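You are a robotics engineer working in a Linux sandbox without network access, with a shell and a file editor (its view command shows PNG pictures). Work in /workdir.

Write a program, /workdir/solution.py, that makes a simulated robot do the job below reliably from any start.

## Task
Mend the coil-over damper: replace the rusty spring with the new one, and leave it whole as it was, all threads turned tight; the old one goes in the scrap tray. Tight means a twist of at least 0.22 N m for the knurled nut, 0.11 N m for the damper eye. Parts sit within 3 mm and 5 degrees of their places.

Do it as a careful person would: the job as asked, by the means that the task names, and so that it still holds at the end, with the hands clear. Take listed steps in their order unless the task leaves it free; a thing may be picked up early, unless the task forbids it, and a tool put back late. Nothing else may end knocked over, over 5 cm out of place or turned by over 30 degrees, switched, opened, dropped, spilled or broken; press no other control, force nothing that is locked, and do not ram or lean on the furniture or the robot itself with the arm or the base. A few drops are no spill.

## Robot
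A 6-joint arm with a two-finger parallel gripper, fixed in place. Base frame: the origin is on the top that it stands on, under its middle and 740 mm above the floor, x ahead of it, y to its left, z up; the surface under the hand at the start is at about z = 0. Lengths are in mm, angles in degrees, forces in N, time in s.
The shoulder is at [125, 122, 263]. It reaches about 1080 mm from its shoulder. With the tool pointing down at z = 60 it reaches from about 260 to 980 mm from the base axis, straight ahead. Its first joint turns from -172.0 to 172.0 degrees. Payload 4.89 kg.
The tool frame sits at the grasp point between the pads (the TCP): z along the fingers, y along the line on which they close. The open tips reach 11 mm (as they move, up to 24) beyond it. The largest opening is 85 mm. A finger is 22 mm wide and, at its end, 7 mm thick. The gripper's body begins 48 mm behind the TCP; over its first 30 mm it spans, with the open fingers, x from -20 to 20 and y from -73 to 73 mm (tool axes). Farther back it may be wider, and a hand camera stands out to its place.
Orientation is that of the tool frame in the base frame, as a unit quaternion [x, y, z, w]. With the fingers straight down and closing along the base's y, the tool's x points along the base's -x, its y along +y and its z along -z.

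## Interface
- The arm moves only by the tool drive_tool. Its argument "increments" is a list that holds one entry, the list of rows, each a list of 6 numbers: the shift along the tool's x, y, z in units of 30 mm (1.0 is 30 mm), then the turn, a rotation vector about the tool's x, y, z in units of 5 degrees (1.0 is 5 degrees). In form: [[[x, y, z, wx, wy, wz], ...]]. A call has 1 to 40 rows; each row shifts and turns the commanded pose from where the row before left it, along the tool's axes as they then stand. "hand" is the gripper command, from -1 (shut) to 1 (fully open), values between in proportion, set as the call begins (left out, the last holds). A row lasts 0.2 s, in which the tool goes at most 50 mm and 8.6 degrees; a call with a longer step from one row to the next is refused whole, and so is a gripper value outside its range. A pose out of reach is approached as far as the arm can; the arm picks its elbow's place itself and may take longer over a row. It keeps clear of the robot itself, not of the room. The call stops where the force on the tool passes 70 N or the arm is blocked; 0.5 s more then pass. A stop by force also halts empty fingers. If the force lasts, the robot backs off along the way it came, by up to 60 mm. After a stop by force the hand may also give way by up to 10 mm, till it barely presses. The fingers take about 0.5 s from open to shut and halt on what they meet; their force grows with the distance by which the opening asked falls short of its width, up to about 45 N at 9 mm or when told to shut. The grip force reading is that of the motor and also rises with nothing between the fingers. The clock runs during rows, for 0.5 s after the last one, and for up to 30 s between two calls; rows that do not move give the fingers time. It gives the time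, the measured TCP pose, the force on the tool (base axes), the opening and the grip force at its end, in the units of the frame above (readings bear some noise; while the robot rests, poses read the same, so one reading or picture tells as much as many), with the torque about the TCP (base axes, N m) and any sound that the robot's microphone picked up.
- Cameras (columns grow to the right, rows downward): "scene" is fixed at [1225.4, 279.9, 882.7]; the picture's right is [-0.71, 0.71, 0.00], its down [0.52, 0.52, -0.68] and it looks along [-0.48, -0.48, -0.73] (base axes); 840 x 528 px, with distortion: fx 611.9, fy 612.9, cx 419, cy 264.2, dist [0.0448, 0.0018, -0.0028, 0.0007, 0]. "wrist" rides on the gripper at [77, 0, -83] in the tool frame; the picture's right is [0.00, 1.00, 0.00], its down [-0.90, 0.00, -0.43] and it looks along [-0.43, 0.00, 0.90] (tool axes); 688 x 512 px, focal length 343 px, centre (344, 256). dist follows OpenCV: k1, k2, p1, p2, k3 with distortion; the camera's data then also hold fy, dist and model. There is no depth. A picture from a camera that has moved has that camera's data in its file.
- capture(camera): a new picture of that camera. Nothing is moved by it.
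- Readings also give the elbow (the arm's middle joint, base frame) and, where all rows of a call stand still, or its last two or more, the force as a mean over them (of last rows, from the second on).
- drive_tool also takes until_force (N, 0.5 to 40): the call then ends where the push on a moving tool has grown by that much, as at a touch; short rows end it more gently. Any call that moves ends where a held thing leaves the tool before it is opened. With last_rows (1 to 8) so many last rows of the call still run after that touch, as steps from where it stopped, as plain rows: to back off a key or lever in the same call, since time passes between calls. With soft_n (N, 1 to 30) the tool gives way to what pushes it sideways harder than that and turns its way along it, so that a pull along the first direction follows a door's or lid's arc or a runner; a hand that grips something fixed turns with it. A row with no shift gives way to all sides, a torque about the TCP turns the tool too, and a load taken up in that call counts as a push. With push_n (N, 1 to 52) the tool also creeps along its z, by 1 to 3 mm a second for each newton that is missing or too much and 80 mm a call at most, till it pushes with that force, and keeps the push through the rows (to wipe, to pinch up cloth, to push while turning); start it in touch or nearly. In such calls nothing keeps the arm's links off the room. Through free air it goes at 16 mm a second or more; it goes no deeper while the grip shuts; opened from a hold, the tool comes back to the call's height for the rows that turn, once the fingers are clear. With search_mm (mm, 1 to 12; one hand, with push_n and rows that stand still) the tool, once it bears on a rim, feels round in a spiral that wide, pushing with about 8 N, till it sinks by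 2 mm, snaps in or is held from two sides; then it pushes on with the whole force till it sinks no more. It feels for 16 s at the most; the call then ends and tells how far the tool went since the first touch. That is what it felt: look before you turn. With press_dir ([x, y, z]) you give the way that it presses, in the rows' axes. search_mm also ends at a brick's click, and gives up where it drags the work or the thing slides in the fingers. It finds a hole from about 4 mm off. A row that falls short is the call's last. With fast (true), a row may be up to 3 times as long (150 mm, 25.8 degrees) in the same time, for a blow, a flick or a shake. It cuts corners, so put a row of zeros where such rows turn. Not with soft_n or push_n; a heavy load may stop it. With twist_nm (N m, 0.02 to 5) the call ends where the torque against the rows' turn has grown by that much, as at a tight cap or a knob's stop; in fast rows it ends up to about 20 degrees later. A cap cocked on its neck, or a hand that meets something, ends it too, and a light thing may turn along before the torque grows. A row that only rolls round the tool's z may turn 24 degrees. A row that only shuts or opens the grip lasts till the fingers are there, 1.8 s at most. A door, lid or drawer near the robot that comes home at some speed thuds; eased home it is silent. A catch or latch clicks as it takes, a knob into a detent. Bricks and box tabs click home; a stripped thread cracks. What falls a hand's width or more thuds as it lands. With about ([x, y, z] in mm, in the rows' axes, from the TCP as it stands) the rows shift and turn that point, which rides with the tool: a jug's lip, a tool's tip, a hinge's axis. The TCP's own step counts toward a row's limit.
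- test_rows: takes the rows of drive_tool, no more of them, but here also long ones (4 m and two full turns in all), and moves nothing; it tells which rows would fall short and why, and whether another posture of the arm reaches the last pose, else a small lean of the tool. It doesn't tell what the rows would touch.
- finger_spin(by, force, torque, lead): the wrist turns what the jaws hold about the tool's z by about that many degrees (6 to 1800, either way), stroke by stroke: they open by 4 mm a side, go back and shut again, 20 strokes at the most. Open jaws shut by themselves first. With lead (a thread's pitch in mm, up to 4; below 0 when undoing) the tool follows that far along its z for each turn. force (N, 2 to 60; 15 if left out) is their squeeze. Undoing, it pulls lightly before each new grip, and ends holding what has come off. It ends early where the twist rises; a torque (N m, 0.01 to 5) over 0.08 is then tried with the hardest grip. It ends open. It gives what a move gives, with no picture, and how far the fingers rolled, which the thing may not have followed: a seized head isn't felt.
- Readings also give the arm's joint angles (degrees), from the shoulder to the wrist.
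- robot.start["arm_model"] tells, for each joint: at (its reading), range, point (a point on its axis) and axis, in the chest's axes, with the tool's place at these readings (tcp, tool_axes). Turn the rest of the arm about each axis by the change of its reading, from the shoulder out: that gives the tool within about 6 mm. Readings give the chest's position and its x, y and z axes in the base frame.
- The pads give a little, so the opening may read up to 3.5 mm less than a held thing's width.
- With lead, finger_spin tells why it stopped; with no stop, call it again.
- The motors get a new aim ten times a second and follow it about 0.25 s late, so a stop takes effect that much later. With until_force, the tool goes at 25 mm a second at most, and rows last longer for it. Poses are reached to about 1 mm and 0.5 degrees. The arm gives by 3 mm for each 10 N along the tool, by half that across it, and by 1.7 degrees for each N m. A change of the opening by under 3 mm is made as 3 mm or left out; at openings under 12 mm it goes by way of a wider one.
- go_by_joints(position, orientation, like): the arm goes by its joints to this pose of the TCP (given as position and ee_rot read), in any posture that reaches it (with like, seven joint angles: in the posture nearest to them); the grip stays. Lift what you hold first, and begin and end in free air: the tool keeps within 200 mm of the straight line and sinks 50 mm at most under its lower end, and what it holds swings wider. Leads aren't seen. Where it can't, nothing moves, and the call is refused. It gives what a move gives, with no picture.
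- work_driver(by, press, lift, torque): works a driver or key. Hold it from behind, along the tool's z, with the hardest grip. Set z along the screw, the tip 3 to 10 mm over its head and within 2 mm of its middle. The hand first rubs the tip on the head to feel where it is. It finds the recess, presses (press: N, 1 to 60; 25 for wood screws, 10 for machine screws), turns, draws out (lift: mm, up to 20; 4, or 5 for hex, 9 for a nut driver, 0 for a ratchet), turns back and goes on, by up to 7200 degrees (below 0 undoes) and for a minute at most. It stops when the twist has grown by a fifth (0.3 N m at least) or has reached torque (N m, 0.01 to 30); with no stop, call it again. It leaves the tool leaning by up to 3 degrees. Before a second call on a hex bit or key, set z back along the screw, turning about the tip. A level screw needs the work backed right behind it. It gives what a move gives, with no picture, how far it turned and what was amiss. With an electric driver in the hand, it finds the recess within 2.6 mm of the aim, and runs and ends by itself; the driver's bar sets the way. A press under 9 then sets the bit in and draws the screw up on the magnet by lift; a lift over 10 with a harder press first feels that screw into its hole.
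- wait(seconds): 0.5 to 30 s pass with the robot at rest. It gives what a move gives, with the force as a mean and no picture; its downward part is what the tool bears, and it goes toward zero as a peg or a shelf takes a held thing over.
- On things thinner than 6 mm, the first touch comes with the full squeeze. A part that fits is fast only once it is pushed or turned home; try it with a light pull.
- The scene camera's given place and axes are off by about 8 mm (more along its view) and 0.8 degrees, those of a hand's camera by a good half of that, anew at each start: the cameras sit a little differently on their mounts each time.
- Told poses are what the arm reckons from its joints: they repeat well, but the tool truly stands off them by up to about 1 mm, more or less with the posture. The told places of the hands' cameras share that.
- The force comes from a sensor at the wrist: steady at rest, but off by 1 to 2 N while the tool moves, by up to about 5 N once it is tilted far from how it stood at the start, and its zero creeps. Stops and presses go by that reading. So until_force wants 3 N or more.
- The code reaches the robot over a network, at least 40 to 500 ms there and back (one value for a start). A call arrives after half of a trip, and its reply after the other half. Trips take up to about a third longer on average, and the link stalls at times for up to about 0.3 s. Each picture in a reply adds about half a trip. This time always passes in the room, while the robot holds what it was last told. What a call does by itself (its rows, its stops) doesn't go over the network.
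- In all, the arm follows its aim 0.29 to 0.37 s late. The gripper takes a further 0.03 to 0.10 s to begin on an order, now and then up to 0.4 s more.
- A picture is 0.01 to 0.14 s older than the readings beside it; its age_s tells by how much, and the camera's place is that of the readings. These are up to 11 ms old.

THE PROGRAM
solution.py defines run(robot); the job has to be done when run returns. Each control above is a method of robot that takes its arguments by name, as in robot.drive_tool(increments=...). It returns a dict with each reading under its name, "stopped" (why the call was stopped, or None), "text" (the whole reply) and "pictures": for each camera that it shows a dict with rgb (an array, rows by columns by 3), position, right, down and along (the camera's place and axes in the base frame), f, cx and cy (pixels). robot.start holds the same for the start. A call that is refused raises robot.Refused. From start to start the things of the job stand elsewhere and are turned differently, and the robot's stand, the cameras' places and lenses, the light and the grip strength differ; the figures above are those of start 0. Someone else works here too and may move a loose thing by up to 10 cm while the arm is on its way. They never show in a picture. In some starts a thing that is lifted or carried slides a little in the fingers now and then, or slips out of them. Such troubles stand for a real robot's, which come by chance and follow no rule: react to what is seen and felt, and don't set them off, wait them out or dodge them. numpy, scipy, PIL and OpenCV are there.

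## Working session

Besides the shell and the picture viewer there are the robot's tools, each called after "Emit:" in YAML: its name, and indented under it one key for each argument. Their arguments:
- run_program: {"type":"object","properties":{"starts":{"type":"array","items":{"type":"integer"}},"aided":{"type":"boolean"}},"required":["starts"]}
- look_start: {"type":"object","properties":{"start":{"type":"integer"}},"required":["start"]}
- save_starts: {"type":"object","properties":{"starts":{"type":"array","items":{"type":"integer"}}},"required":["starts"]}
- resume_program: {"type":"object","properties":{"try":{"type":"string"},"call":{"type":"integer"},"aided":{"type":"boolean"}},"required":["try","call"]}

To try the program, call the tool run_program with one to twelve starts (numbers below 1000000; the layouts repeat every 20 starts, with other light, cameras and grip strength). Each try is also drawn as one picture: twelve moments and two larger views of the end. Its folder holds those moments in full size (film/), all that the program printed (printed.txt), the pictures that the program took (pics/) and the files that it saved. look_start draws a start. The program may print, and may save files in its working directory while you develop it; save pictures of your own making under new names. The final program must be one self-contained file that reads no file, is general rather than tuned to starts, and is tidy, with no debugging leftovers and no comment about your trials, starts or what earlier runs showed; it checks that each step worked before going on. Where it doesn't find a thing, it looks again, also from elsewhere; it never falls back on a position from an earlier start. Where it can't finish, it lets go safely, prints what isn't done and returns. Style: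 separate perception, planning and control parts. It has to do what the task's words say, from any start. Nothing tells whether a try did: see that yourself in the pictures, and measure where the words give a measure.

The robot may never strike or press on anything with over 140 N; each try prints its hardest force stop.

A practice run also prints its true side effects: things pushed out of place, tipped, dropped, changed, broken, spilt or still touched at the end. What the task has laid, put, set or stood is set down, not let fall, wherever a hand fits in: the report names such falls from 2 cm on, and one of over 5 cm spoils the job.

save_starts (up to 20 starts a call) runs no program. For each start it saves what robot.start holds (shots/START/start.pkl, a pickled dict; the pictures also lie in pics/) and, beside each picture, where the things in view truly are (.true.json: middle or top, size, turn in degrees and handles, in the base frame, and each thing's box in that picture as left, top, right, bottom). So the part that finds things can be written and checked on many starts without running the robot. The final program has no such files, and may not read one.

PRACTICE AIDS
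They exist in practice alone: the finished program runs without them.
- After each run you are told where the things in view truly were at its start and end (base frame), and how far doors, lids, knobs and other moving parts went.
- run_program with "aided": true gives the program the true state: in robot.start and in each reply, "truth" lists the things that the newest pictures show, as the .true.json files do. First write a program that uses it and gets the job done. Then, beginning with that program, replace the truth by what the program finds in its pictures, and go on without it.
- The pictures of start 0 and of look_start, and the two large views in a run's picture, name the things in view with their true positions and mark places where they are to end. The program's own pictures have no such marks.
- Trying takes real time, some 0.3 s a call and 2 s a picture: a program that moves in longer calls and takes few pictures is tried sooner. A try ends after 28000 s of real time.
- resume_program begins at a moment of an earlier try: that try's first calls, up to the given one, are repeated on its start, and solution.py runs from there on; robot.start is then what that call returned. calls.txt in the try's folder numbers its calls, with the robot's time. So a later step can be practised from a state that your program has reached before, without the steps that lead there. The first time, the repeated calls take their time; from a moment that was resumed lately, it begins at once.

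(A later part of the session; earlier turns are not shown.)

View /workdir/runs/012_start3/film.png

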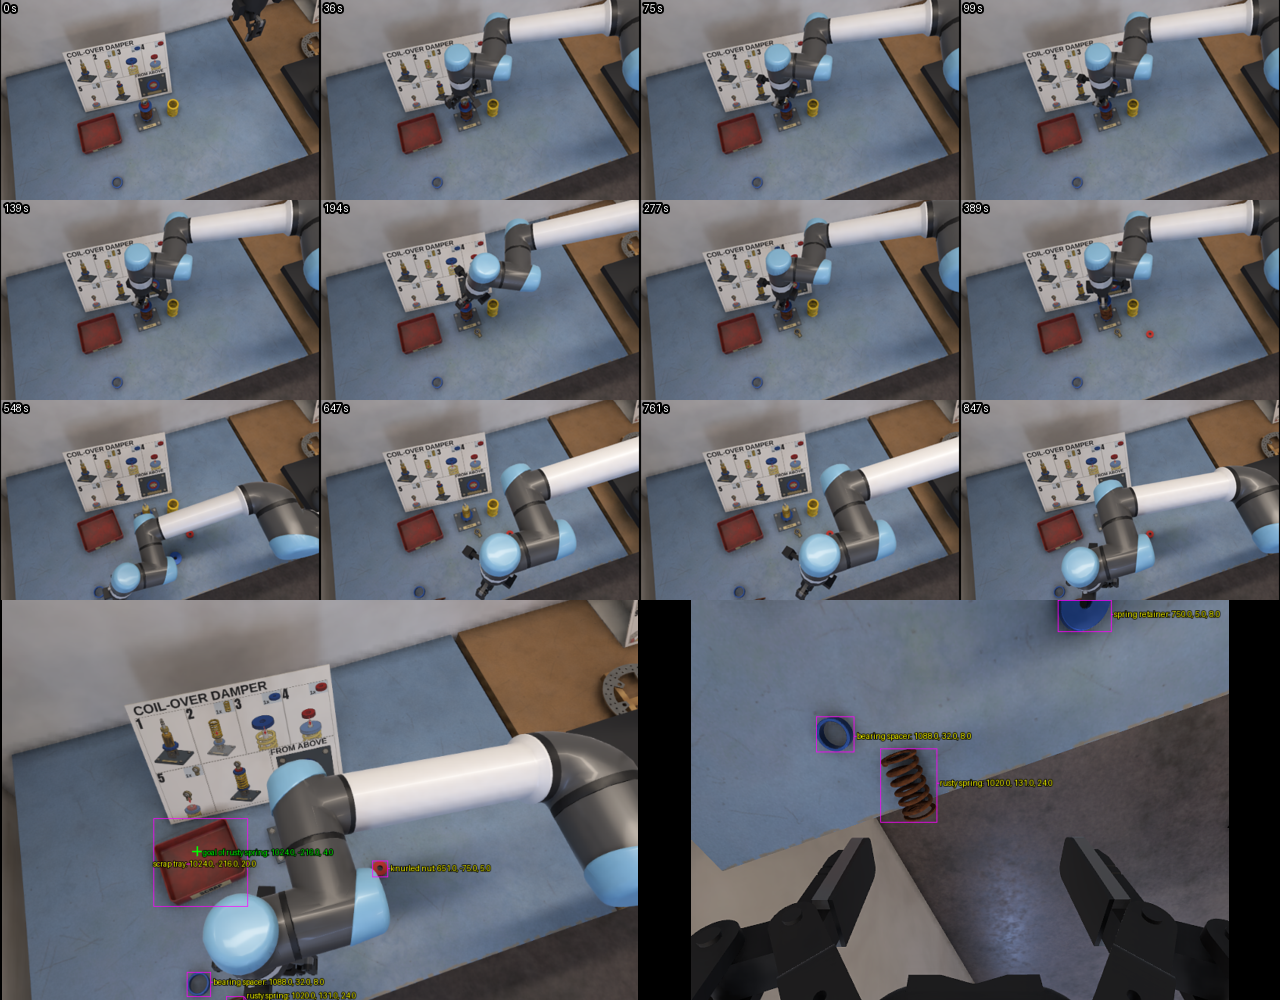

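```bash
cd /workdir && wc -l dev/main.py && sed -n 1,480p dev/main.py
```

```text
1363 dev/main.py
"""Mend a coil-over damper: swap its rusty spring for the new one and put the old one in the scrap tray.

The eye, the nut and the retainer come off and are parked on the bench; the springs are swapped; the
three parts go back on and the threads are turned tight. Things are found by fitting their outlines to
the pictures. Poses are 4 x 4 matrices in the base frame; lengths are in mm, angles in degrees.
"""
import itertools
import math
from dataclasses import dataclass
from functools import cached_property, lru_cache

import cv2
import numpy as np
from numpy.linalg import inv, norm
from scipy.spatial import ConvexHull
from scipy.spatial.transform import Rotation


class Setback(Exception):
    """A step did not go as it should."""


# ======================================================================================================
# Geometry
# ======================================================================================================

def frame(point=(0, 0, 0), turn=(0, 0, 0)):
    """The pose with this origin, turned by this rotation vector."""
    pose = np.eye(4)
    pose[:3, :3] = cv2.Rodrigues(np.radians(np.array(turn, float)))[0]
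    pose[:3, 3] = point
    return pose


def spin(angle):
    return frame(turn=(0, 0, angle))


def pitch(angle):
    return frame(turn=(0, angle, 0))


def rise(height):
    return frame((0, 0, height))


def nudge(pose, pivot, shift, turn):
    """The pose shifted, and turned about a point."""
    return frame(np.add(pivot, shift), turn) @ frame(np.negative(pivot)) @ pose


def turn_of(pose):
    return Rotation.from_matrix(pose[:3, :3]).as_rotvec(degrees=True)


def apply(pose, points):
    return np.asarray(points) @ pose[:3, :3].T + pose[:3, 3]


def heading(vector):
    return math.degrees(math.atan2(vector[1], vector[0]))


def tilt(pose):
    return math.degrees(math.acos(np.clip(pose[2, 2], -1, 1)))


def wrap(angle, period=360):
    return (angle + period / 2) % period - period / 2


def circle(count):
    angles = np.arange(count) * 2 * np.pi / count
    return np.stack([np.cos(angles), np.sin(angles)], 1)


def box(x, y, z):
    return np.array(list(itertools.product(x, y, z)), float)


def drum(radius, low, high, bevel=0.0, sides=40):
    rings = {(radius, low + bevel), (radius, high - bevel), (radius - bevel, low), (radius - bevel, high)}
    return np.array([[*(r * way), z] for r, z in sorted(rings) for way in circle(sides)])


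def posture(point, yaw, lean=(0, 0)):
    """A tool pose: fingers down, turned by yaw, then swung toward the level direction lean by its length."""
    return frame(point, (lean[1], -lean[0], 0)) @ spin(yaw) @ pitch(180)


def angles(tool):
    """Yaw and lean of a tool pose; the yaw is counted on from the middle of the wrist's range."""
    lean = tool[:2, 2] / max(norm(tool[:2, 2]), 1e-9) * (180 - tilt(tool))
    level = frame(turn=(-lean[1], lean[0], 0)) @ tool
    middle = easy_yaw(apply(tool, (0, 0, -240)))
    return middle + wrap(heading(level[:, 1]) - 90 - middle), lean


def easy_yaw(point):
    """The yaw at which the last joint is about in the middle of its range, with the wrist over this point."""
    return heading(point) - 11


def glide(start, end, step=25):
    """Tool poses from start (left out) to end, each within one row of the one before."""
    (yaw, lean), (end_yaw, end_lean) = angles(start), angles(end)
    shift, turn, swing = end[:3, 3] - start[:3, 3], end_yaw - yaw, end_lean - lean
    count = max(1, math.ceil(norm(shift) / step), math.ceil((abs(turn) + norm(swing)) / 8))
    return [posture(start[:3, 3] + part * shift, yaw + part * turn, lean + part * swing)
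            for part in np.arange(1, count + 1) / count]


class Solid:
    """A body made of convex pieces, each given by its corners."""

    def __init__(self, *pieces, colour=None):
        self.colour = colour
        self.pieces = pieces
        self.corners = np.vstack(pieces)
        self.middle = (self.corners.min(0) + self.corners.max(0)) / 2
        self.radius = norm(self.corners - self.middle, axis=1).max()
        self.planes = [np.unique(ConvexHull(piece).equations.round(4), axis=0) for piece in pieces]

    @cached_property
    def skin(self):
        """Points spread over the surface."""
        mix = np.array([(a, b, 16 - a - b) for a in range(17) for b in range(17 - a)]) / 16
        points = np.vstack([self.corners] + [(mix @ piece[ConvexHull(piece).simplices]).reshape(-1, 3)
                                             for piece in self.pieces])
        return points[np.unique(np.round(points / 9), axis=0, return_index=True)[1]]

    def heights(self, pose):
        z = apply(pose, self.corners)[:, 2]
        return z.min(), z.max()

    def distance(self, pose, points):
        """How far at least points lie outside the body; negative inside."""
        local = apply(inv(pose), points)
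        gaps = norm(local - self.middle, axis=1) - self.radius
        near = gaps < 100
        gaps[near] = np.min([(local[near] @ p[:, :3].T + p[:, 3]).max(1) for p in self.planes], 0)
        return gaps

    def hides(self, pose, eye, points):
        """Which of the lines from the eye to the points pass through the body."""
        eye, points = apply(inv(pose), eye), apply(inv(pose), points)
        hidden = np.zeros(len(points), bool)
        for planes in self.planes:
            speed = (points - eye) @ planes[:, :3].T + 1e-9
            when = -(planes[:, :3] @ eye + planes[:, 3]) / speed
            hidden |= np.where(speed < 0, when, 0).max(1) < np.where(speed > 0, when, 1).min(1).clip(max=1)
        return hidden


# ======================================================================================================
# Shapes and sizes of the things and of the hand. A thing's frame has its origin at its foot, z up.
# ======================================================================================================

UPRIGHT = [spin(yaw) for yaw in range(0, 360, 15)]


@dataclass(frozen=True)
class Thread:
    pitch: float
    turns: float
    torque: float       # to tighten with, N m
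    slack: float = 0    # by this angle it is tight before its last turn is full


@dataclass(frozen=True, eq=False)
class Part:
    name: str
    solid: Solid
    seat: float         # height of its foot on the damper
    widths: tuple       # across its y and its x
    stations: tuple     # heights at which it can be gripped; the first is the usual one
    bite: float         # how far the fingertips reach past a station
    likeness: float     # the share of its outline that has to fit for it to count as seen
    reversible: bool = False
    thread: Thread = None

    @property
    def round(self):
        return self.widths[0] == self.widths[1]

    def grasp(self, turn=0, swing=0, station=None):
        """A tool pose in the part's frame, and the width between the pads."""
        width = self.widths[round(turn / 90) % 2]
        return (rise(station or self.stations[0]) @ spin(turn) @ pitch(180 + swing)
                @ rise(self.bite - tip_reach(width))), width

    def resting(self, turn):
        pose = turn @ frame(-self.solid.middle)
        return rise(-self.solid.heights(pose)[0]) @ pose

    @cached_property
    def rests(self):
        """The ways it can lie on the bench: upright, on its side and upside down."""
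        upright = [spin(yaw) for yaw in range(0, 1 if self.round else 180, 15)]
        lying = [self.resting(spin(yaw) @ pitch(90) @ spin(90)) for yaw in range(0, 360, 15)]
        return [upright, lying] + [[self.resting(pitch(180))]] * (self.round and not self.reversible)

    @cached_property
    def lying(self):
        return [rest @ spin(side) for rest in self.rests[1] for side in (0, 180)]


EYE = Part('damper eye', Solid(drum(9, 0, 16, 0.8), apply(frame((0, 0, 28.2), (90, 0, 0)), drum(14.4, -5.9, 5.9, 1)),
                               colour='brass'), 173, (16, 29), (28,), 10, 0.35, thread=Thread(1.25, 4, 0.19, 4))
NUT = Part('knurled nut', Solid(drum(16.5, 0, 10), colour='red'), 162, (33, 33), (5, 11), 3.2, 0.55, True,
           Thread(1.5, 6, 0.38))
RETAINER = Part('spring retainer', Solid(drum(27, 6, 16, 0.7), drum(17, 0, 6), colour='blue'), 146, (53, 53),
                (11, 17), 5, 0.6)
OLD_SPRING = Part('rusty spring', Solid(drum(24.8, 0, 90, 0.7), colour='rust'), 62, (50, 50), (75, 50), 11, 0.4, True)
NEW_SPRING = Part('new spring', Solid(drum(24.8, 0, 90, 0.7), colour='yellow'), 62, (50, 50), (75, 50), 11, 0.4, True)

ROD_TOP = 182
DAMPER = Solid(box((-50, 50), (-40, 40), (0, 12)), drum(18, 0, 50, sides=12), drum(31, 50, 61, sides=12),
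               drum(16, 61, 143, sides=12), drum(6, 143, ROD_TOP, sides=12))
TRAY_FLOOR, TRAY_RIM = 4, 40
TRAY_OUTLINE = Solid(np.vstack([drum(10, 2, 39, sides=16) + corner for corner in box((-75, 75), (-60, 60), [0])]),
                     colour='red')
TRAY = Solid(*(box((79 * way, 85 * way), (-70, 70), (0, 40)) for way in (1, -1)),
             *(box((-85, 85), (64 * way, 70 * way), (0, 40)) for way in (1, -1)))
LEAFLET_FACE = apply(frame(turn=(28, 0, 0)), box((-212, 212), (-1, 0), (0, 303)))
LEAFLET = Solid(np.vstack([LEAFLET_FACE, box((-212, 212), [-215], [0])]))


def tip_reach(gap):
    """How far the fingertips, which swing on links, reach past the TCP at this opening."""
    return 57 * math.sqrt(1 - (0.63 - (85 - gap) / 114) ** 2) - 33


@lru_cache(None)
def fingers(gap):
    tip, side = tip_reach(gap), gap / 2
    pad = np.vstack([box((-11, 11), (side, side + 8), (tip - 38, tip)), box((-8, 8), [side + 14], (tip - 45, tip - 18))])
    link = np.vstack([box((-14, 14), (side + 4, side + 32), (tip - 52, tip - 39)),
                      box((-20, 20), (10, side / 2 + 52), [-62])])
    return Solid(*(piece * (1, way, 1) for piece in (pad, link) for way in (1, -1)))


HAND = Solid(box((-20, 20), (-73, 73), (-78, -48)), drum(42, -170, -78, sides=16),
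             np.vstack([box((58, 100), (-23, 23), (-112, -73)), box([30], (-15, 15), (-135, -105))]))
LINK_RADIUS = 48
SAG = 25    # room to leave under a load, which may slide in the fingers


# ======================================================================================================
# Perception
# ======================================================================================================

# Hue, least and greatest saturation of each colour, once a picture is balanced on the bench top.
COLOURS = {'red': (-3, 0.35, 9), 'rust': (-42, 0.25, 1.1), 'yellow': (-82, 0.4, 9), 'brass': (-68, -0.06, 0.62),
           'blue': (135, 0.42, 9), 'bench': (135, 0.1, 0.42), 'white': (135, -0.25, 0.1)}
BENCH_TINT = (-0.15, 0.15)


def ramp(value, width):
    return np.clip(0.5 + value / width, 0, 1)


def sample(image, pixels):
    """Image values at places given as rows x columns x 2."""
    pixels = np.clip(pixels, -1e4, 1e4).astype(np.float32)
    return cv2.remap(image, pixels, None, cv2.INTER_LINEAR, borderMode=cv2.BORDER_REPLICATE)


class View:
    """A picture with its camera. Screens are (solid, pose) of bodies right in front of the camera."""

    def __init__(self, picture, screens=(), mount=np.eye(4)):
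        self.told = np.eye(4)
        self.told[:3] = np.transpose([picture[key] for key in ('right', 'down', 'along', 'position')])
        self.pose = self.told @ mount
        self.screens = list(screens)
        self.focal = np.array([picture['f'], picture.get('fy', picture['f'])])
        self.centre = np.array([picture['cx'], picture['cy']])
        self.lens = picture.get('dist', np.zeros(5))
        self.rgb = cv2.GaussianBlur(picture['rgb'].astype(np.float32), (0, 0), 0.7)
        light = np.log(self.rgb + 8)
        self.tint = light[..., [0, 2]] - light[..., 1:2]
        bench = (np.abs(self.tint[..., 1] - self.tint[..., 0] - 0.38) < 0.23) & (self.rgb[..., 1] > 55)
        if bench.mean() > 0.02:
            self.tint += BENCH_TINT - np.median(self.tint[bench], 0)
        self.brightness = light[..., 1] - np.median(light[..., 1][bench] if bench.any() else light)
        self.shares = {}
        self.open = np.pad(np.ones(np.array(bench.shape) - 4, np.float32), 2)
        for solid, pose in self.screens:
            for piece in solid.pieces:
                cv2.fillConvexPoly(self.open, cv2.convexHull(self.project(apply(pose, piece)).astype(np.int32)), 0)

    def share(self, colour):
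        """How well each pixel has this colour, from 0 to 1."""
        if colour == 'not bench':
            return 1 - self.share('bench')
        if colour not in self.shares:
            hue, least, most = COLOURS[colour]
            along, across = np.moveaxis(self.tint @ spin(hue)[:2, :2].astype(np.float32), -1, 0)
            share = (ramp(along - least, 0.1 + 0.3 * abs(least)) * ramp(most - along, 0.1)
                     * ramp(0.12 + 0.2 * np.abs(along) - np.abs(across), 0.1))
            if colour in ('white', 'bench', 'brass'):
                share *= ramp(self.brightness + (0.1 if colour == 'white' else 0.9), 0.3)
            self.shares[colour] = share.astype(np.float32)
        return self.shares[colour]

    def project(self, points, camera=None):
        local = apply(inv(self.pose if camera is None else camera), points)
        flat = local[..., :2] / np.maximum(local[..., 2:], 1)
        k1, k2, p1, p2, _ = self.lens
        if k1:
            x, y = flat[..., 0], flat[..., 1]
            r2 = np.minimum(x * x + y * y, 2)
            flat = flat * (1 + k1 * r2 + k2 * r2 * r2)[..., None] + np.stack(
                [2 * p1 * x * y + p2 * (r2 + 2 * x * x), 2 * p2 * x * y + p1 * (r2 + 2 * y * y)], -1)
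        return flat * self.focal + self.centre

    def shows(self, points, screens=()):
        """Which points lie in the picture with nothing known in front of them."""
        seen = (np.abs(self.project(points) - self.centre) < self.centre - 4).all(-1)
        for solid, pose in [*self.screens, *screens]:
            seen[seen] = ~solid.hides(pose, self.pose[:3, 3], points[seen])
        return seen


def contrast(view, solid, poses, screens):
    """For many poses at once: how much more of its colour lies just inside a body's outline than just
    outside it, summed over the part of the outline that is in view, and how large that part is."""
    ways = circle(24).astype(np.float32)
    corners = solid.corners[::1 + 2 * (len(solid.corners) // 72)]
    middles = poses[:, :3, :3] @ solid.middle + poses[:, :3, 3]
    centres = view.project(middles).astype(np.float32)
    pixels = view.project(corners @ poses[:, :3, :3].swapaxes(1, 2) + poses[:, None, :3, 3]).astype(np.float32)
    support = ((pixels - centres[:, None]) @ ways.T).max(1)
    radii = (support[:, None] / (ways @ ways.T).clip(1e-3)).min(2)
    rings = [centres[:, None] + (size * radii + extra)[..., None] * ways
             for size, extra in ((0.75, 0), (0.9, 0), (1.08, 1), (1.25, 2))]
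    deep, inside, outside, far = (sample(view.share(solid.colour), ring) for ring in rings)
    seen = sample(view.open, rings[1]) * sample(view.open, rings[2])
    rays = middles - view.pose[:3, 3]
    fronts = middles - solid.radius * rays / norm(rays, axis=1, keepdims=True)
    for screen, pose in screens:
        seen[screen.hides(pose, view.pose[:3, 3], fronts)] = 0
    return ((deep + inside - outside - far) / 2 * seen).mean(1), seen.mean(1)


def hunt(views, group, poses, screens=(), least=0.25):
    """Of many poses for a group of (solid, pose in the group), the one that suits the pictures best, or None."""
    solid, offset = group[0]
    middles = poses[:, :3, :3] @ apply(offset, solid.middle) + poses[:, :3, 3]
    likely = np.zeros(len(poses), bool)
    for view in views:
        size = int(1.5 * solid.radius * view.focal[0] / np.median(norm(middles - view.pose[:3, 3], axis=1))) + 1
        blurred = cv2.blur(view.share(solid.colour) * view.open, (size, size))
        u, v = view.project(middles).clip(0, np.array(blurred.shape[::-1]) - 1).astype(int).T
        likely |= blurred[v, u] > 0.12
    poses, best = poses[likely], None
    for batch in (poses[first:first + 4000] for first in range(0, len(poses), 4000)):
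        total, seen = np.sum([contrast(view, solid, batch @ offset, screens)
                              for view in views for solid, offset in group], 0) / len(group)
        scores = total / (seen + 0.25 * len(views))
        if scores.max() > least:
            best, least = batch[scores.argmax()], scores.max()
    return best


def scatter(centre, radius, step, rests):
    """Each of these resting poses at every point of a round grid on the bench."""
    line = np.arange(-radius, radius + 1, step)
    points = np.stack(np.meshgrid(line, line, [0]), -1).reshape(-1, 3)
    points = points[norm(points, axis=1) <= radius] + (*centre[:2], 0)
    poses = np.repeat(np.array(rests)[None], len(points), 0)
    poses[..., :3, 3] += points[:, None]
    return poses.reshape(-1, 4, 4)


def outline(view, solid, pose, screens):
    """Visible points of a body's outline: in its own frame, in the picture, and their outward normals."""
    points, normals, eye = [], [], view.pose[:3, 3]
    for piece in solid.pieces:
        pixels = view.project(apply(pose, piece))
        ring = cv2.convexHull(pixels.astype(np.float32), returnPoints=False)[:, 0]
        lengths = norm(pixels[np.roll(ring, -1)] - pixels[ring], axis=1)
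        ends = np.cumsum(lengths)
        steps = np.linspace(0, ends[-1], int(np.clip(ends[-1] / 3, 16, 160)), endpoint=False)
        side = np.searchsorted(ends, steps, 'right')
        first, second = ring[side], np.roll(ring, -1)[side]
        back = ((ends[side] - steps) / lengths[side])[:, None]
        found = piece[first] * back + piece[second] * (1 - back)
        normal = (pixels[second] - pixels[first])[:, ::-1] * (1, -1) / lengths[side, None]
        rays = apply(pose, found) + 0.8 * normal @ view.pose[:3, :2].T - eye
        keep = view.shows(eye + 0.985 * rays, screens) & ~solid.hides(pose, eye, eye + 2 * rays)
        points.append(found[keep])
        normals.append(normal[keep])
    points = np.vstack(points)
    return points, view.project(apply(pose, points)), np.vstack(normals)


def find_edges(view, colour, pixels, normals, reach):
    """Where the colour ends along each normal, within reach (pixels), and how clear that edge is (0 to 1)."""
    offsets = np.arange(-reach - 3, reach + 3.1, 0.5)
    lines = pixels[:, None] + offsets[:, None] * normals[:, None]
    total, rgb = np.cumsum(sample(view.share(colour), lines), 1), sample(view.rgb, lines)
    drop = ((total[:, 4:-8] - total[:, :-12]) - (total[:, 11:-1] - total[:, 7:-5])).clip(0) / 4
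    step = norm(rgb[:, 7:-5] - rgb[:, 5:-7], axis=-1)
    best = (drop * np.sqrt(step)).argmax(1)
    weights = (step * (np.abs(np.arange(step.shape[1]) - best[:, None]) <= 2)) ** 3 + 1e-9
    shifts = weights @ offsets[6:-6] / weights.sum(1)
    return pixels + shifts[:, None] * normals, drop[np.arange(len(best)), best]


def refine(views, model, spread, screens=(), reaches=(10, 6, 3, 2)):
    """Fit outlines to pictures. model(x) gives a list of (solid, pose) and the camera's mount (None keeps it);
    x starts at 0 and is expected within spread. Returns x and the share of outline that lies on clear edges."""
    spread = np.array(spread, float)
    x = np.zeros(len(spread))

    def misses(x):
        bodies, mount = model(x)
        return np.concatenate([
            ((view.project(apply(bodies[index][1], points), None if mount is None else view.told @ mount) - edges)
             * normals).sum(1) for view, index, points, normals, edges, _ in matches])

    for reach in reaches:
        bodies, mount = model(x)
        matches = []
        for view, (index, (solid, pose)) in itertools.product(views, enumerate(bodies)):
            if mount is not None:
                view.pose = view.told @ mount
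            points, pixels, normals = outline(view, solid, pose, [*screens, *bodies[:index], *bodies[index + 1:]])
            if len(points) > 5:
                matches.append((view, index, points, normals, *find_edges(view, solid.colour, pixels, normals, reach)))
        if not matches:
            return x, 0.0
        clear = np.concatenate([match[-1] for match in matches])
        for _ in range(3):
            miss = misses(x)
            slopes = np.array([(misses(x + 1e-3 * step) - miss) / 1e-3 for step in np.diag(spread)])
            weighted = slopes * 0.25 * clear ** 2 / (1 + (miss / (0.25 * reach)) ** 2)
            x = x - spread * np.linalg.solve(weighted @ slopes.T + np.eye(len(x)), weighted @ miss + x / spread)
    return x, float(np.mean((np.abs(misses(x)) < 1.5) & (clear > 0.25)))


def settle(views, solid, guess, screens=(), spread=(5, 5, 0, 0, 0, 10), reaches=(14, 10, 6, 3, 2)):
    """A body's fitted pose and how well it fits; spread is the freedom in shift and turn along the base's axes."""
    def moved(x):
        return nudge(guess, apply(guess, solid.middle), x[:3], x[3:])

    x, quality = refine(views, lambda x: ([(solid, moved(x))], None), np.add(spread, 1e-3), screens, reaches)
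    return moved(x), quality


def find_damper(views):
    """Roughly where the assembled damper stands, or None."""
    group = [(part.solid, rise(part.seat)) for part in (RETAINER, NUT, OLD_SPRING)]
    return hunt(views, group, scatter((0, 0), 1050, 5, [np.eye(4)]), least=0.18)


def calibrate(views, damper):
    """From views all round the damper: its pose (x along the eye), the hand camera's true mount, and the fit."""
    def fit(yaw, reaches):
        def model(x):
            pose = frame(damper[:3, 3] + (x[0], x[1], 0), (0, 0, yaw + x[2]))
            return [(part.solid, pose @ rise(part.seat)) for part in (RETAINER, EYE)], frame(x[3:6], x[6:])

        x, quality = refine(views, model, (5, 5, 20, 4, 4, 6, 0.5, 0.5, 0.5), reaches=reaches)
        bodies, mount = model(x)
        return bodies[0][1] @ rise(-RETAINER.seat), mount, quality

    best = max((fit(yaw, (30, 20, 12, 8, 5, 3, 2, 2)) for yaw in range(0, 180, 30)), key=lambda result: result[2])
    for view in views:
        view.pose = view.told @ best[1]
    return best


def find_leaflet(views, near, screens):
    white, sheet = (Solid(LEAFLET_FACE, colour=colour) for colour in ('white', 'not bench'))
    guess = hunt(views, [(white, np.eye(4)), (sheet, np.eye(4))],
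                 scatter(near, 520, 20, [spin(yaw) for yaw in range(0, 360, 8)]))
    if guess is not None:
```

```bash
cd /workdir && sed -n 480,930p dev/main.py
```

```text
    if guess is not None:
        pose, quality = settle(views, sheet, guess, screens, (20, 20, 0, 0, 0, 5), (25, 25, 16, 10, 6, 3))
        if quality > 0.3:
            return pose


def find_tray(views, near, radius, screens):
    guess = hunt(views, [(TRAY_OUTLINE, np.eye(4))], scatter(near, radius, 12, [spin(yaw) for yaw in range(0, 180, 15)]))
    if guess is not None:
        pose, quality = settle(views, TRAY_OUTLINE, guess, screens, (10, 10, 0, 0, 0, 8), (25, 16, 10, 6, 3))
        if quality > 0.3:
            return pose


def find_part(views, part, choices, screens):
    """The best fit to a part among several sets of poses: (pose, quality), or (None, 0)."""
    guesses = [hunt(views, [(part.solid, np.eye(4))], poses, screens) for poses in choices if len(poses)]
    fits = [settle(views, part.solid, guess, screens) for guess in guesses if guess is not None]
    return max(fits, key=lambda fit: fit[1], default=(None, 0))


def measure_hold(view, part, tool, hold):
    """The pose of a held part in the tool frame. It may have slid and swung between the pads, and if it has
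    slid far, to the very fingertips, it may hang askew as well."""
    def slid(start, x):
        return nudge(start, (0, 0, 12), x[:3], (x[4], x[3], 0))

    def fit(start, askew):
        x, quality = refine([view], lambda x: ([(part.solid, tool @ slid(start, x))], None), (4, 0.3, 4, 3, askew),
                            reaches=(24, 14, 8, 5, 3, 2))
        return slid(start, x), quality

    slides = itertools.product(range(-16, 17, 4), [0], range(-8, 29, 4), range(-24, 25, 6), (-6, 0, 6))
    guess = hunt([view], [(part.solid, np.eye(4))], np.array([tool @ slid(hold, x) for x in slides]))
    best, quality = fit(hold, 0.05)
    if guess is not None:
        far, far_quality = fit(inv(tool) @ guess, 4)
        if far_quality > quality + 0.15:
            best, quality = far, far_quality
    return best if quality > 0.3 else hold


def bare_bench(views, centre, screens):
    """Points of a grid on the bench, and how far the bare top reaches round each."""
    line = np.arange(-450, 451, 10)
    points = box(line, line, [0]) + (*centre[:2], 0)
    seen = np.array([view.shows(points, screens) for view in views])
    shares = np.array([sample(view.share('bench'), view.project(points)[None])[0] for view in views])
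    bare = ((shares * seen).sum(0) > 0.5 * seen.sum(0)).reshape(len(line), -1).astype(np.uint8)
    bare = cv2.morphologyEx(bare, cv2.MORPH_CLOSE, np.ones((2, 2), np.uint8))
    return points, 10 * cv2.distanceTransform(np.pad(bare, 1), cv2.DIST_L2, 5)[1:-1, 1:-1].ravel()


# ======================================================================================================
# Planning
# ======================================================================================================

ANY_SWING = range(-135, 136, 15)    # angles between the tool and the axis of a gripped part


class World:
    """What is known of the bench. Things are kept as name or Part: (solid, pose)."""

    def __init__(self):
        self.things = {}
        self.bench = None

    def put(self, part, pose):
        self.things[part] = part.solid, pose

    def pose(self, key):
        return self.things[key][1] if key in self.things else None

    def bodies(self, *left_out):
        return [body for key, body in self.things.items() if key not in left_out]

    def on_rod(self, pose):
        return norm(pose[:2, 3] - self.pose('damper')[:2, 3]) < 10 and pose[2, 3] > 40 and tilt(pose) < 25

    def damper_keys(self):
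        return ['damper'] + [key for key, (_, pose) in self.things.items() if self.on_rod(pose)]

    def in_tray(self, part, pose):
        middle = apply(inv(self.pose('tray')) @ pose, part.solid.middle)
        return (np.abs(middle[:2]) < (65, 50)).all() and part.solid.heights(pose)[0] < 15

    def tray_goals(self, part):
        """Poses for a part in the tray, upright ones and those near its middle first."""
        tray = self.pose('tray')
        return [tray @ frame(spot) @ rest for rests in (UPRIGHT, part.lying)
                for spot in box((0, -25, 25), [0], [TRAY_FLOOR]) for rest in rests]

    def bench_goals(self, part, rests, reach):
        """Poses for a part on the bare bench: near the damper, with this much room to the other things."""
        points, bare = self.bench
        room = np.min([solid.distance(pose, points + (0, 0, 10)) for solid, pose in self.bodies(part)], 0)
        cost = (norm(points - self.pose('damper')[:3, 3], axis=1) + 0.5 * np.abs(norm(points, axis=1) - 650)
                + 5 * (reach - np.minimum(room, bare + 25)).clip(0) + 1e6 * (np.minimum(room, bare) < 50))
        spots = []
        while len(spots) < 4 and cost.min() < 1e6:
            spots.append(points[cost.argmin()])
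            cost[norm(points - spots[-1], axis=1) < 70] = 1e6
        if not spots:
            raise Setback('there is no free place on the bench')
        return [frame(spot) @ rest for spot in spots for rest in rests]

    def block(self, point):
        points, bare = self.bench
        bare[norm(points - point, axis=1) < 80] = 0


class Kinematics:
    """The arm's build, to tell whether tool poses are in reach and where the links then are."""

    def __init__(self, start):
        model = start['arm_model']
        points, across = np.array(model['point']), np.array(model['axis'][1])
        self.shoulder = points[0] + start['chest position']
        self.upper_arm, self.forearm = (norm(np.cross(points[b] - points[a], across)) for a, b in ((1, 3), (3, 4)))
        self.side, self.wrist_side = (points[5] - points[0]) @ across, (points[5] - points[4]) @ across
        along = np.array(model['tool_axes'][2])
        self.length = (model['tcp'] - points[5]) @ along
        self.neck = norm(model['tcp'] - self.length * along - points[5])

    def wrists(self, tools):
        """For many tool poses: the three corners of the wrist, and whether the arm gets there."""
        along = tools[:, :3, 2]
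        centre = tools[:, :3, 3] - self.length * along
        x, y, _ = (centre - self.shoulder).T
        swing = np.arctan2(y, x) - np.arcsin(np.minimum(1, self.side / np.hypot(x, y)))
        across = np.stack([-np.sin(swing), np.cos(swing), 0 * swing], 1)
        neck = np.cross(across, along)
        neck /= norm(neck, axis=1, keepdims=True)
        corner = centre + self.neck * neck
        span = norm(corner - self.side * across - self.shoulder, axis=1)
        rolled = (neck * tools[:, :3, 0]).sum(1) < math.cos(math.radians(169))
        reached = (span < self.upper_arm + self.forearm - 12) & (np.hypot(x, y) > 270) & ~rolled
        return corner - self.wrist_side * across, corner, centre, reached

    def links(self, tool):
        """Points along the forearm and wrist with the tool at this pose, or None if it is out of reach."""
        *corners, reached = (values[0] for values in self.wrists(tool[None]))
        if not reached:
            return None
        line = corners[0] - self.shoulder
        span = norm(line)
        ahead = min((span ** 2 + self.upper_arm ** 2 - self.forearm ** 2) / (2 * span), self.upper_arm)
        up = np.cross(line, np.cross((0, 0, 1), line))
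        elbow = self.shoulder + ahead * line / span + math.sqrt(self.upper_arm ** 2 - ahead ** 2) * up / norm(up)
        chain = np.array([elbow, *corners, apply(tool, (0, 0, -150))])
        return np.linspace(chain[:-1], chain[1:], 8).reshape(-1, 3)


@dataclass
class Plan:
    tool: np.ndarray    # where the tool grips
    gap: float          # its opening on the way there
    width: float        # its opening on the part
    hold: np.ndarray    # the part's pose in the tool frame


class Planner:
    """Chooses grasps and ways that keep the hand, its load and the arm clear of the known things."""

    def __init__(self, world, kinematics):
        self.world, self.kinematics = world, kinematics
        self.balked = []

    def clearance(self, tool, gap, load=None, left_out=()):
        """Least distance to the known things, and least height over the bench; both negative out of reach."""
        links = self.kinematics.links(tool)
        if links is None:
            return -1, -1
        points = [apply(tool, HAND.skin), apply(tool, fingers(round(gap)).skin)]
        if load:
            points += [apply(rise(-sag) @ tool @ load[1], load[0].solid.skin) for sag in (0, SAG)]
        points = np.vstack([*points, links])
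        thickness = np.r_[np.zeros(len(points) - len(links)), np.full(len(links), LINK_RADIUS + 0.0)]
        gaps = [(solid.distance(pose, points) - thickness).min() for solid, pose in self.world.bodies(*left_out)]
        return min(gaps, default=999), (points[:, 2] - 1.2 * thickness).min()

    def route(self, start, goal, gap, load):
        """Tool poses that lead up, across and down to the goal, no higher than need be, or None."""
        def clear(tool):
            room, height = self.clearance(tool, gap, load)
            return room > 10 and height > 20

        def stops(end):
            poses = (rise(lift) @ end for lift in np.arange(0, max(1, 440 - end[2, 3]), 25))
            return [pose for pose in poses if clear(pose)]

        pairs = itertools.product(stops(start), stops(goal))
        for up, over in sorted(pairs, key=lambda pair: pair[0][2, 3] + pair[1][2, 3]):
            across = glide(up, over, 20)
            if all(clear(across[index]) for index in np.argsort(np.arange(len(across)) * 0.618 % 1)):
                return glide(start, up) + glide(up, over) + glide(over, goal)
        return None

    def vantages(self, point):
        """Tool poses from which the hand camera has a clear sight of a point, nearest first."""
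        for height, short, turn in itertools.product((110, 170, 240, 320), (0, 90), (0, 70, -70, 140, -140)):
            tool = posture((*point[:2], point[2] + height), easy_yaw(point) + turn) @ frame((short, 0, 0))
            camera = apply(tool, (77, 0, -83))
            aside = point + 0.1 * (camera - point) + box((-12, 12), (-12, 12), [0])
            if (short < 0.5 * height and min(self.clearance(tool, 85)) > 15
                    and not any(solid.hides(pose, camera, aside).any() for solid, pose in self.world.bodies())):
                yield tool

    def strain(self, part, pose, tool, gap):
        """How awkward it is to have the tool at a part in this pose; infinite where it can't be."""
        left_out = [part] + (self.world.damper_keys() if self.world.on_rod(pose) else [])
        room, height = self.clearance(tool, gap, left_out=left_out)
        above = min(self.clearance(rise(lift) @ tool, gap, left_out=left_out)[0] for lift in (25, 55, 85))
        if min(room, above) < 3 or height < 1.2:
            return math.inf
        return 2 * max(0, 22 - room) + 40 * sum(norm(other[:3, 3] - tool[:3, 3]) < 15
                                                and abs(other[:3, 1] @ tool[:3, 1]) > 0.9 for other in self.balked)

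    def grasps(self, part, pose, swings):
        """Ways to grip a part with the closing line about level: (tool, width, the part's pose, cost)."""
        ends = [pose] + [pose @ nudge(np.eye(4), part.solid.middle, 0, (180, 0, 0))] * part.reversible
        floor = part.solid.heights(pose)[0]
        for end, turn, swing, station in itertools.product(ends, range(0, 360, 15 if part.round else 90),
                                                           swings, part.stations):
            grasp, width = part.grasp(turn, swing, station)
            tool = end @ grasp
            usual = station == part.stations[0]
            if tilt(tool) > 119 and abs(tool[2, 1]) < 0.25 and (usual or abs(swing) > 25):
                tool = rise(max(0, floor + 1.8 - fingers(width).heights(tool)[0])) @ tool
                yield tool, width, end @ spin(turn - 90) if part.round else end, 15 * (not usual)

    def effort(self, tools):
        """For many tool poses: how far they are from hanging straight down; infinite where they can't be had."""
        wrists = tools[:, :2, 3] - 240 * tools[:, :2, 2]
        yaws = np.degrees(np.arctan2(-tools[:, 0, 1], tools[:, 1, 1]) - np.arctan2(wrists[:, 1], wrists[:, 0]))
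        leans = np.degrees(np.arccos(np.clip(-tools[:, 2, 2], -1, 1)))
        barred = (leans > 61) | (np.abs(tools[:, 2, 1]) > 0.3) | ~self.kinematics.wrists(tools)[-1]
        return np.where(barred, np.inf, 0.08 * np.abs(wrap(yaws + 11)) + leans + leans ** 2 / 200)

    def destination(self, part, hold, width, goals):
        """The easiest of these poses for a held part (earlier ones are preferred) and its cost, or None."""
        tools = np.array(goals) @ inv(hold)
        costs = self.effort(tools) + np.linspace(0, 10, len(goals))
        best, least = None, math.inf
        for index in np.argsort(costs)[:40]:
            if costs[index] >= least:
                break
            cost = costs[index] + self.strain(part, goals[index], tools[index], min(85, width + 16))
            if cost < least:
                best, least = goals[index], cost
        return best, least

    def transfer(self, part, goals, swings, current):
        """The easiest Plan that takes a part from where it is to one of the goals, or None.

        With no swing allowed, as for threads, the tool stays on the part's axis and grips across its y."""
        options = []
        for tool, width, pose, cost in self.grasps(part, self.world.pose(part), swings):
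            if any(swings) or width == part.widths[0]:
                cost += self.effort(tool[None])[0] + 0.04 * norm(turn_of(tool @ inv(current)))
                options.append((cost + self.effort(np.array(goals) @ inv(pose) @ tool).min(), cost, tool, width, pose))
        best, least = None, math.inf
        for bound, cost, tool, width, pose in sorted(options, key=lambda option: option[0]):
            if bound >= least:
                break
            strain, gap = min((self.strain(part, pose, tool, gap) + narrow, gap)
                              for gap, narrow in ((min(85, width + 26), 0), (width + 11, 25)))
            if bound + strain < least:
                total = cost + strain + self.destination(part, inv(tool) @ pose, width, goals)[1]
                if total < least:
                    best, least = Plan(tool, gap, width, inv(tool) @ pose), total
        return best

    def drag(self, part):
        """A tool pose with the shut fingertips on a part, and a shift that draws it into the open; or None."""
        def room(shift):
            return min(solid.distance(at, skin + shift).min() for solid, at in self.world.bodies(part))

        pose = self.world.pose(part)
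        skin = apply(pose, part.solid.skin)
        shifts = [shift for shift in np.pad(50 * circle(16), ((0, 0), (0, 1)))
                  if min(room(share * shift) for share in (0.2, 0.5, 1)) > min(room(0), 3) - 1]
        top = (*apply(pose, part.solid.middle)[:2], skin[:, 2].max())
        tools = np.array([posture(top, yaw, lean) @ rise(-tip_reach(0)) for yaw in range(0, 360, 30)
                          for lean in np.vstack([(0, 0), 15 * circle(8), 30 * circle(8)])])
        tools = [tool for tool in tools[np.argsort(self.effort(tools))] if self.strain(part, pose, tool, 0) < math.inf]
        for shift, tool in itertools.product(sorted(shifts, key=room, reverse=True), tools):
            if all(self.strain(part, pose, frame(share * shift) @ tool, 0) < math.inf for share in (0.3, 0.6, 1)):
                return tool, shift
        return None


# ======================================================================================================
# Control
# ======================================================================================================

class Arm:
    """Drives the robot by poses. It keeps track of the commanded pose, since the rows are steps from that."""

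    STILL = [0.0] * 6
    WRIST_RANGE = 162

    def __init__(self, robot):
        self.robot, self.state = robot, robot.start
        self.aim, self.readings = self.pose, 1
        self.width = None   # opening on what is held

    @property
    def pose(self):
        return frame(self.state['position'], Rotation.from_quat(self.state['ee_rot']).as_rotvec(degrees=True))

    @property
    def gap(self):
        return float(np.clip(self.state['finger_gap'], 0, 85))

    @property
    def lift_force(self):
        return self.state.get('mean force', self.state['wrist_force'])[2]

    @property
    def twist(self):
        return self.state['ft_torque'][2]

    def yaw_limits(self):
        middle = angles(self.pose)[0] + self.state['joint angles'][-1]
        return middle - self.WRIST_RANGE, middle + self.WRIST_RANGE

    def send(self, rows, **options):
        """Run rows; False if they were cut short."""
        for first in range(0, len(rows), 40):
            batch = np.round(rows[first:first + 40], 5)
            self.state = self.robot.drive_tool(increments=[batch.tolist()], **options)
            done = not self.state['stopped'] and 'out of reach' not in self.state['text']
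            if done and 'push_n' not in options:
                for row in batch:
                    self.aim = self.aim @ frame(row[:3] * 30, row[3:] * 5)
            else:
                self.aim, self.readings = self.pose, 1
            if self.width and self.gap < self.width - 6:
                self.width = None
                raise Setback('the part slipped out of the fingers')
            if not done:
                return False
        return True

    def follow(self, poses, still=0, **options):
        steps = [inv(before) @ after for before, after in zip([self.aim, *poses], poses)]
        rows = [[*(step[:3, 3] / 30), *(turn_of(step) / 5)] for step in steps]
        return self.send(rows + [self.STILL] * still, **options)

    def fly(self, poses, **options):
        """Follow poses through free air, where the measured pose also tells about the commanded one."""
        if not self.follow(poses, still=1, **options):
            raise Setback('the arm was stopped on its way')
        self.readings += 1
        gain, error = max(0.15, 1 / self.readings), inv(self.aim) @ self.pose
        self.aim = self.aim @ frame(gain * error[:3, 3], gain * turn_of(error))

    def feel(self, goal, step=3, force=4):
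        """Go slowly toward a pose; True if something was touched on the way."""
        return not self.follow(glide(self.aim, goal, step), still=1, until_force=force)

    def lift(self, height, step=10, still=0):
        return self.follow(glide(self.aim, rise(height) @ self.aim, step), still)

    def roll(self, angle, step=23, still=0, **options):
        """Turn about the tool's own axis, anticlockwise as seen from above."""
        count = max(1, math.ceil(abs(angle) / step))
        return self.send([[0, 0, 0, 0, 0, -angle / count / 5]] * count + [self.STILL] * still, **options)

    def search(self, radius, force):
        self.send([self.STILL] * 5, push_n=force, search_mm=radius,
                  press_dir=(-self.aim[2, :3]).round(3).tolist())

    def open(self, gap):
        self.width = None
        self.send([self.STILL] * 3, hand=min(1.0, gap / 42.5 - 1))

    def grip(self, width):
        self.send([self.STILL] * 4, hand=-1.0)
        if abs(self.gap - width) > 4:
            raise Setback('the fingers did not close on the part')
        self.width = self.gap

    def wait(self, seconds):
        self.state = self.robot.wait(seconds=seconds)


class Mechanic:
    """The job itself: looks, has the planner choose, moves the arm and checks what came of it."""

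    def __init__(self, robot):
        self.robot, self.arm, self.world = robot, Arm(robot), World()
        self.planner = Planner(self.world, Kinematics(robot.start))
        self.mount = np.eye(4)
        self.load = None        # (part, its pose in the tool frame)
        self.last_seen = {}     # where parts were that have to be looked for

    # ---- moving and looking

    def travel(self, goal):
        path = self.planner.route(self.arm.aim, goal, self.arm.gap, self.load)
        if path is None:
            raise Setback('there is no clear way')
        self.arm.fly(path)

    def look(self, hide_load=False):
        tool = self.arm.pose
        screens = [(fingers(round(self.arm.gap)), tool)]
        if hide_load and self.load:
            screens.append((self.load[0].solid, tool @ self.load[1]))
        return View(self.robot.capture(camera='wrist')['pictures']['wrist'], screens, self.mount)

    def look_from(self, tool):
        self.travel(tool)
        return self.look()

    def spot_damper(self):
        """A first idea of the damper's place, from the fixed camera or else by looking round."""
        guess = find_damper([View(self.robot.capture(camera='scene')['pictures']['scene'])])
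        here = self.arm.aim[:3, 3].clip((-np.inf, -np.inf, 430))
        for turn in (0, -50, 50, -100, 100):
            if guess is None:
                guess = find_damper([self.look_from(posture(here, easy_yaw(here) + turn))])
        if guess is None:
            raise Setback('the damper is not to be seen')
        return guess[:3, 3]

    def survey(self):
        """Find the things on the bench and calibrate the hand camera on the damper."""
        world = self.world
        world.things.clear()
        self.mount = np.eye(4)
        guess = self.spot_damper()
        facing, views = frame(guess, (0, 0, heading(guess))), []
        damper = leaflet = tray = None
        for offset in ((-170, 0), (-40, 100), (-70, -70), (-260, 120), (-260, -100)):
            views.append(self.look_from(posture(apply(facing, (*offset, 430)), heading(guess))))
            damper = find_damper(views) if len(views) > 1 else None
            if damper is not None:
                screens = [(part.solid, damper @ rise(part.seat)) for part in (EYE, RETAINER, OLD_SPRING)]
                leaflet = find_leaflet(views, damper[:3, 3], screens)
                tray = find_tray(views, damper[:3, 3], 600, screens)
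                if leaflet is not None and tray is not None:
                    break
        if damper is None or tray is None:
            raise Setback('the damper and the scrap tray are not both to be seen')
        if leaflet is not None:
            world.things['leaflet'] = LEAFLET, leaflet
        middle = easy_yaw(damper[:3, 3])
        near = [self.look_from(posture((*damper[:2, 3], 320), middle + turn)) for turn in (-45, 135)]
```

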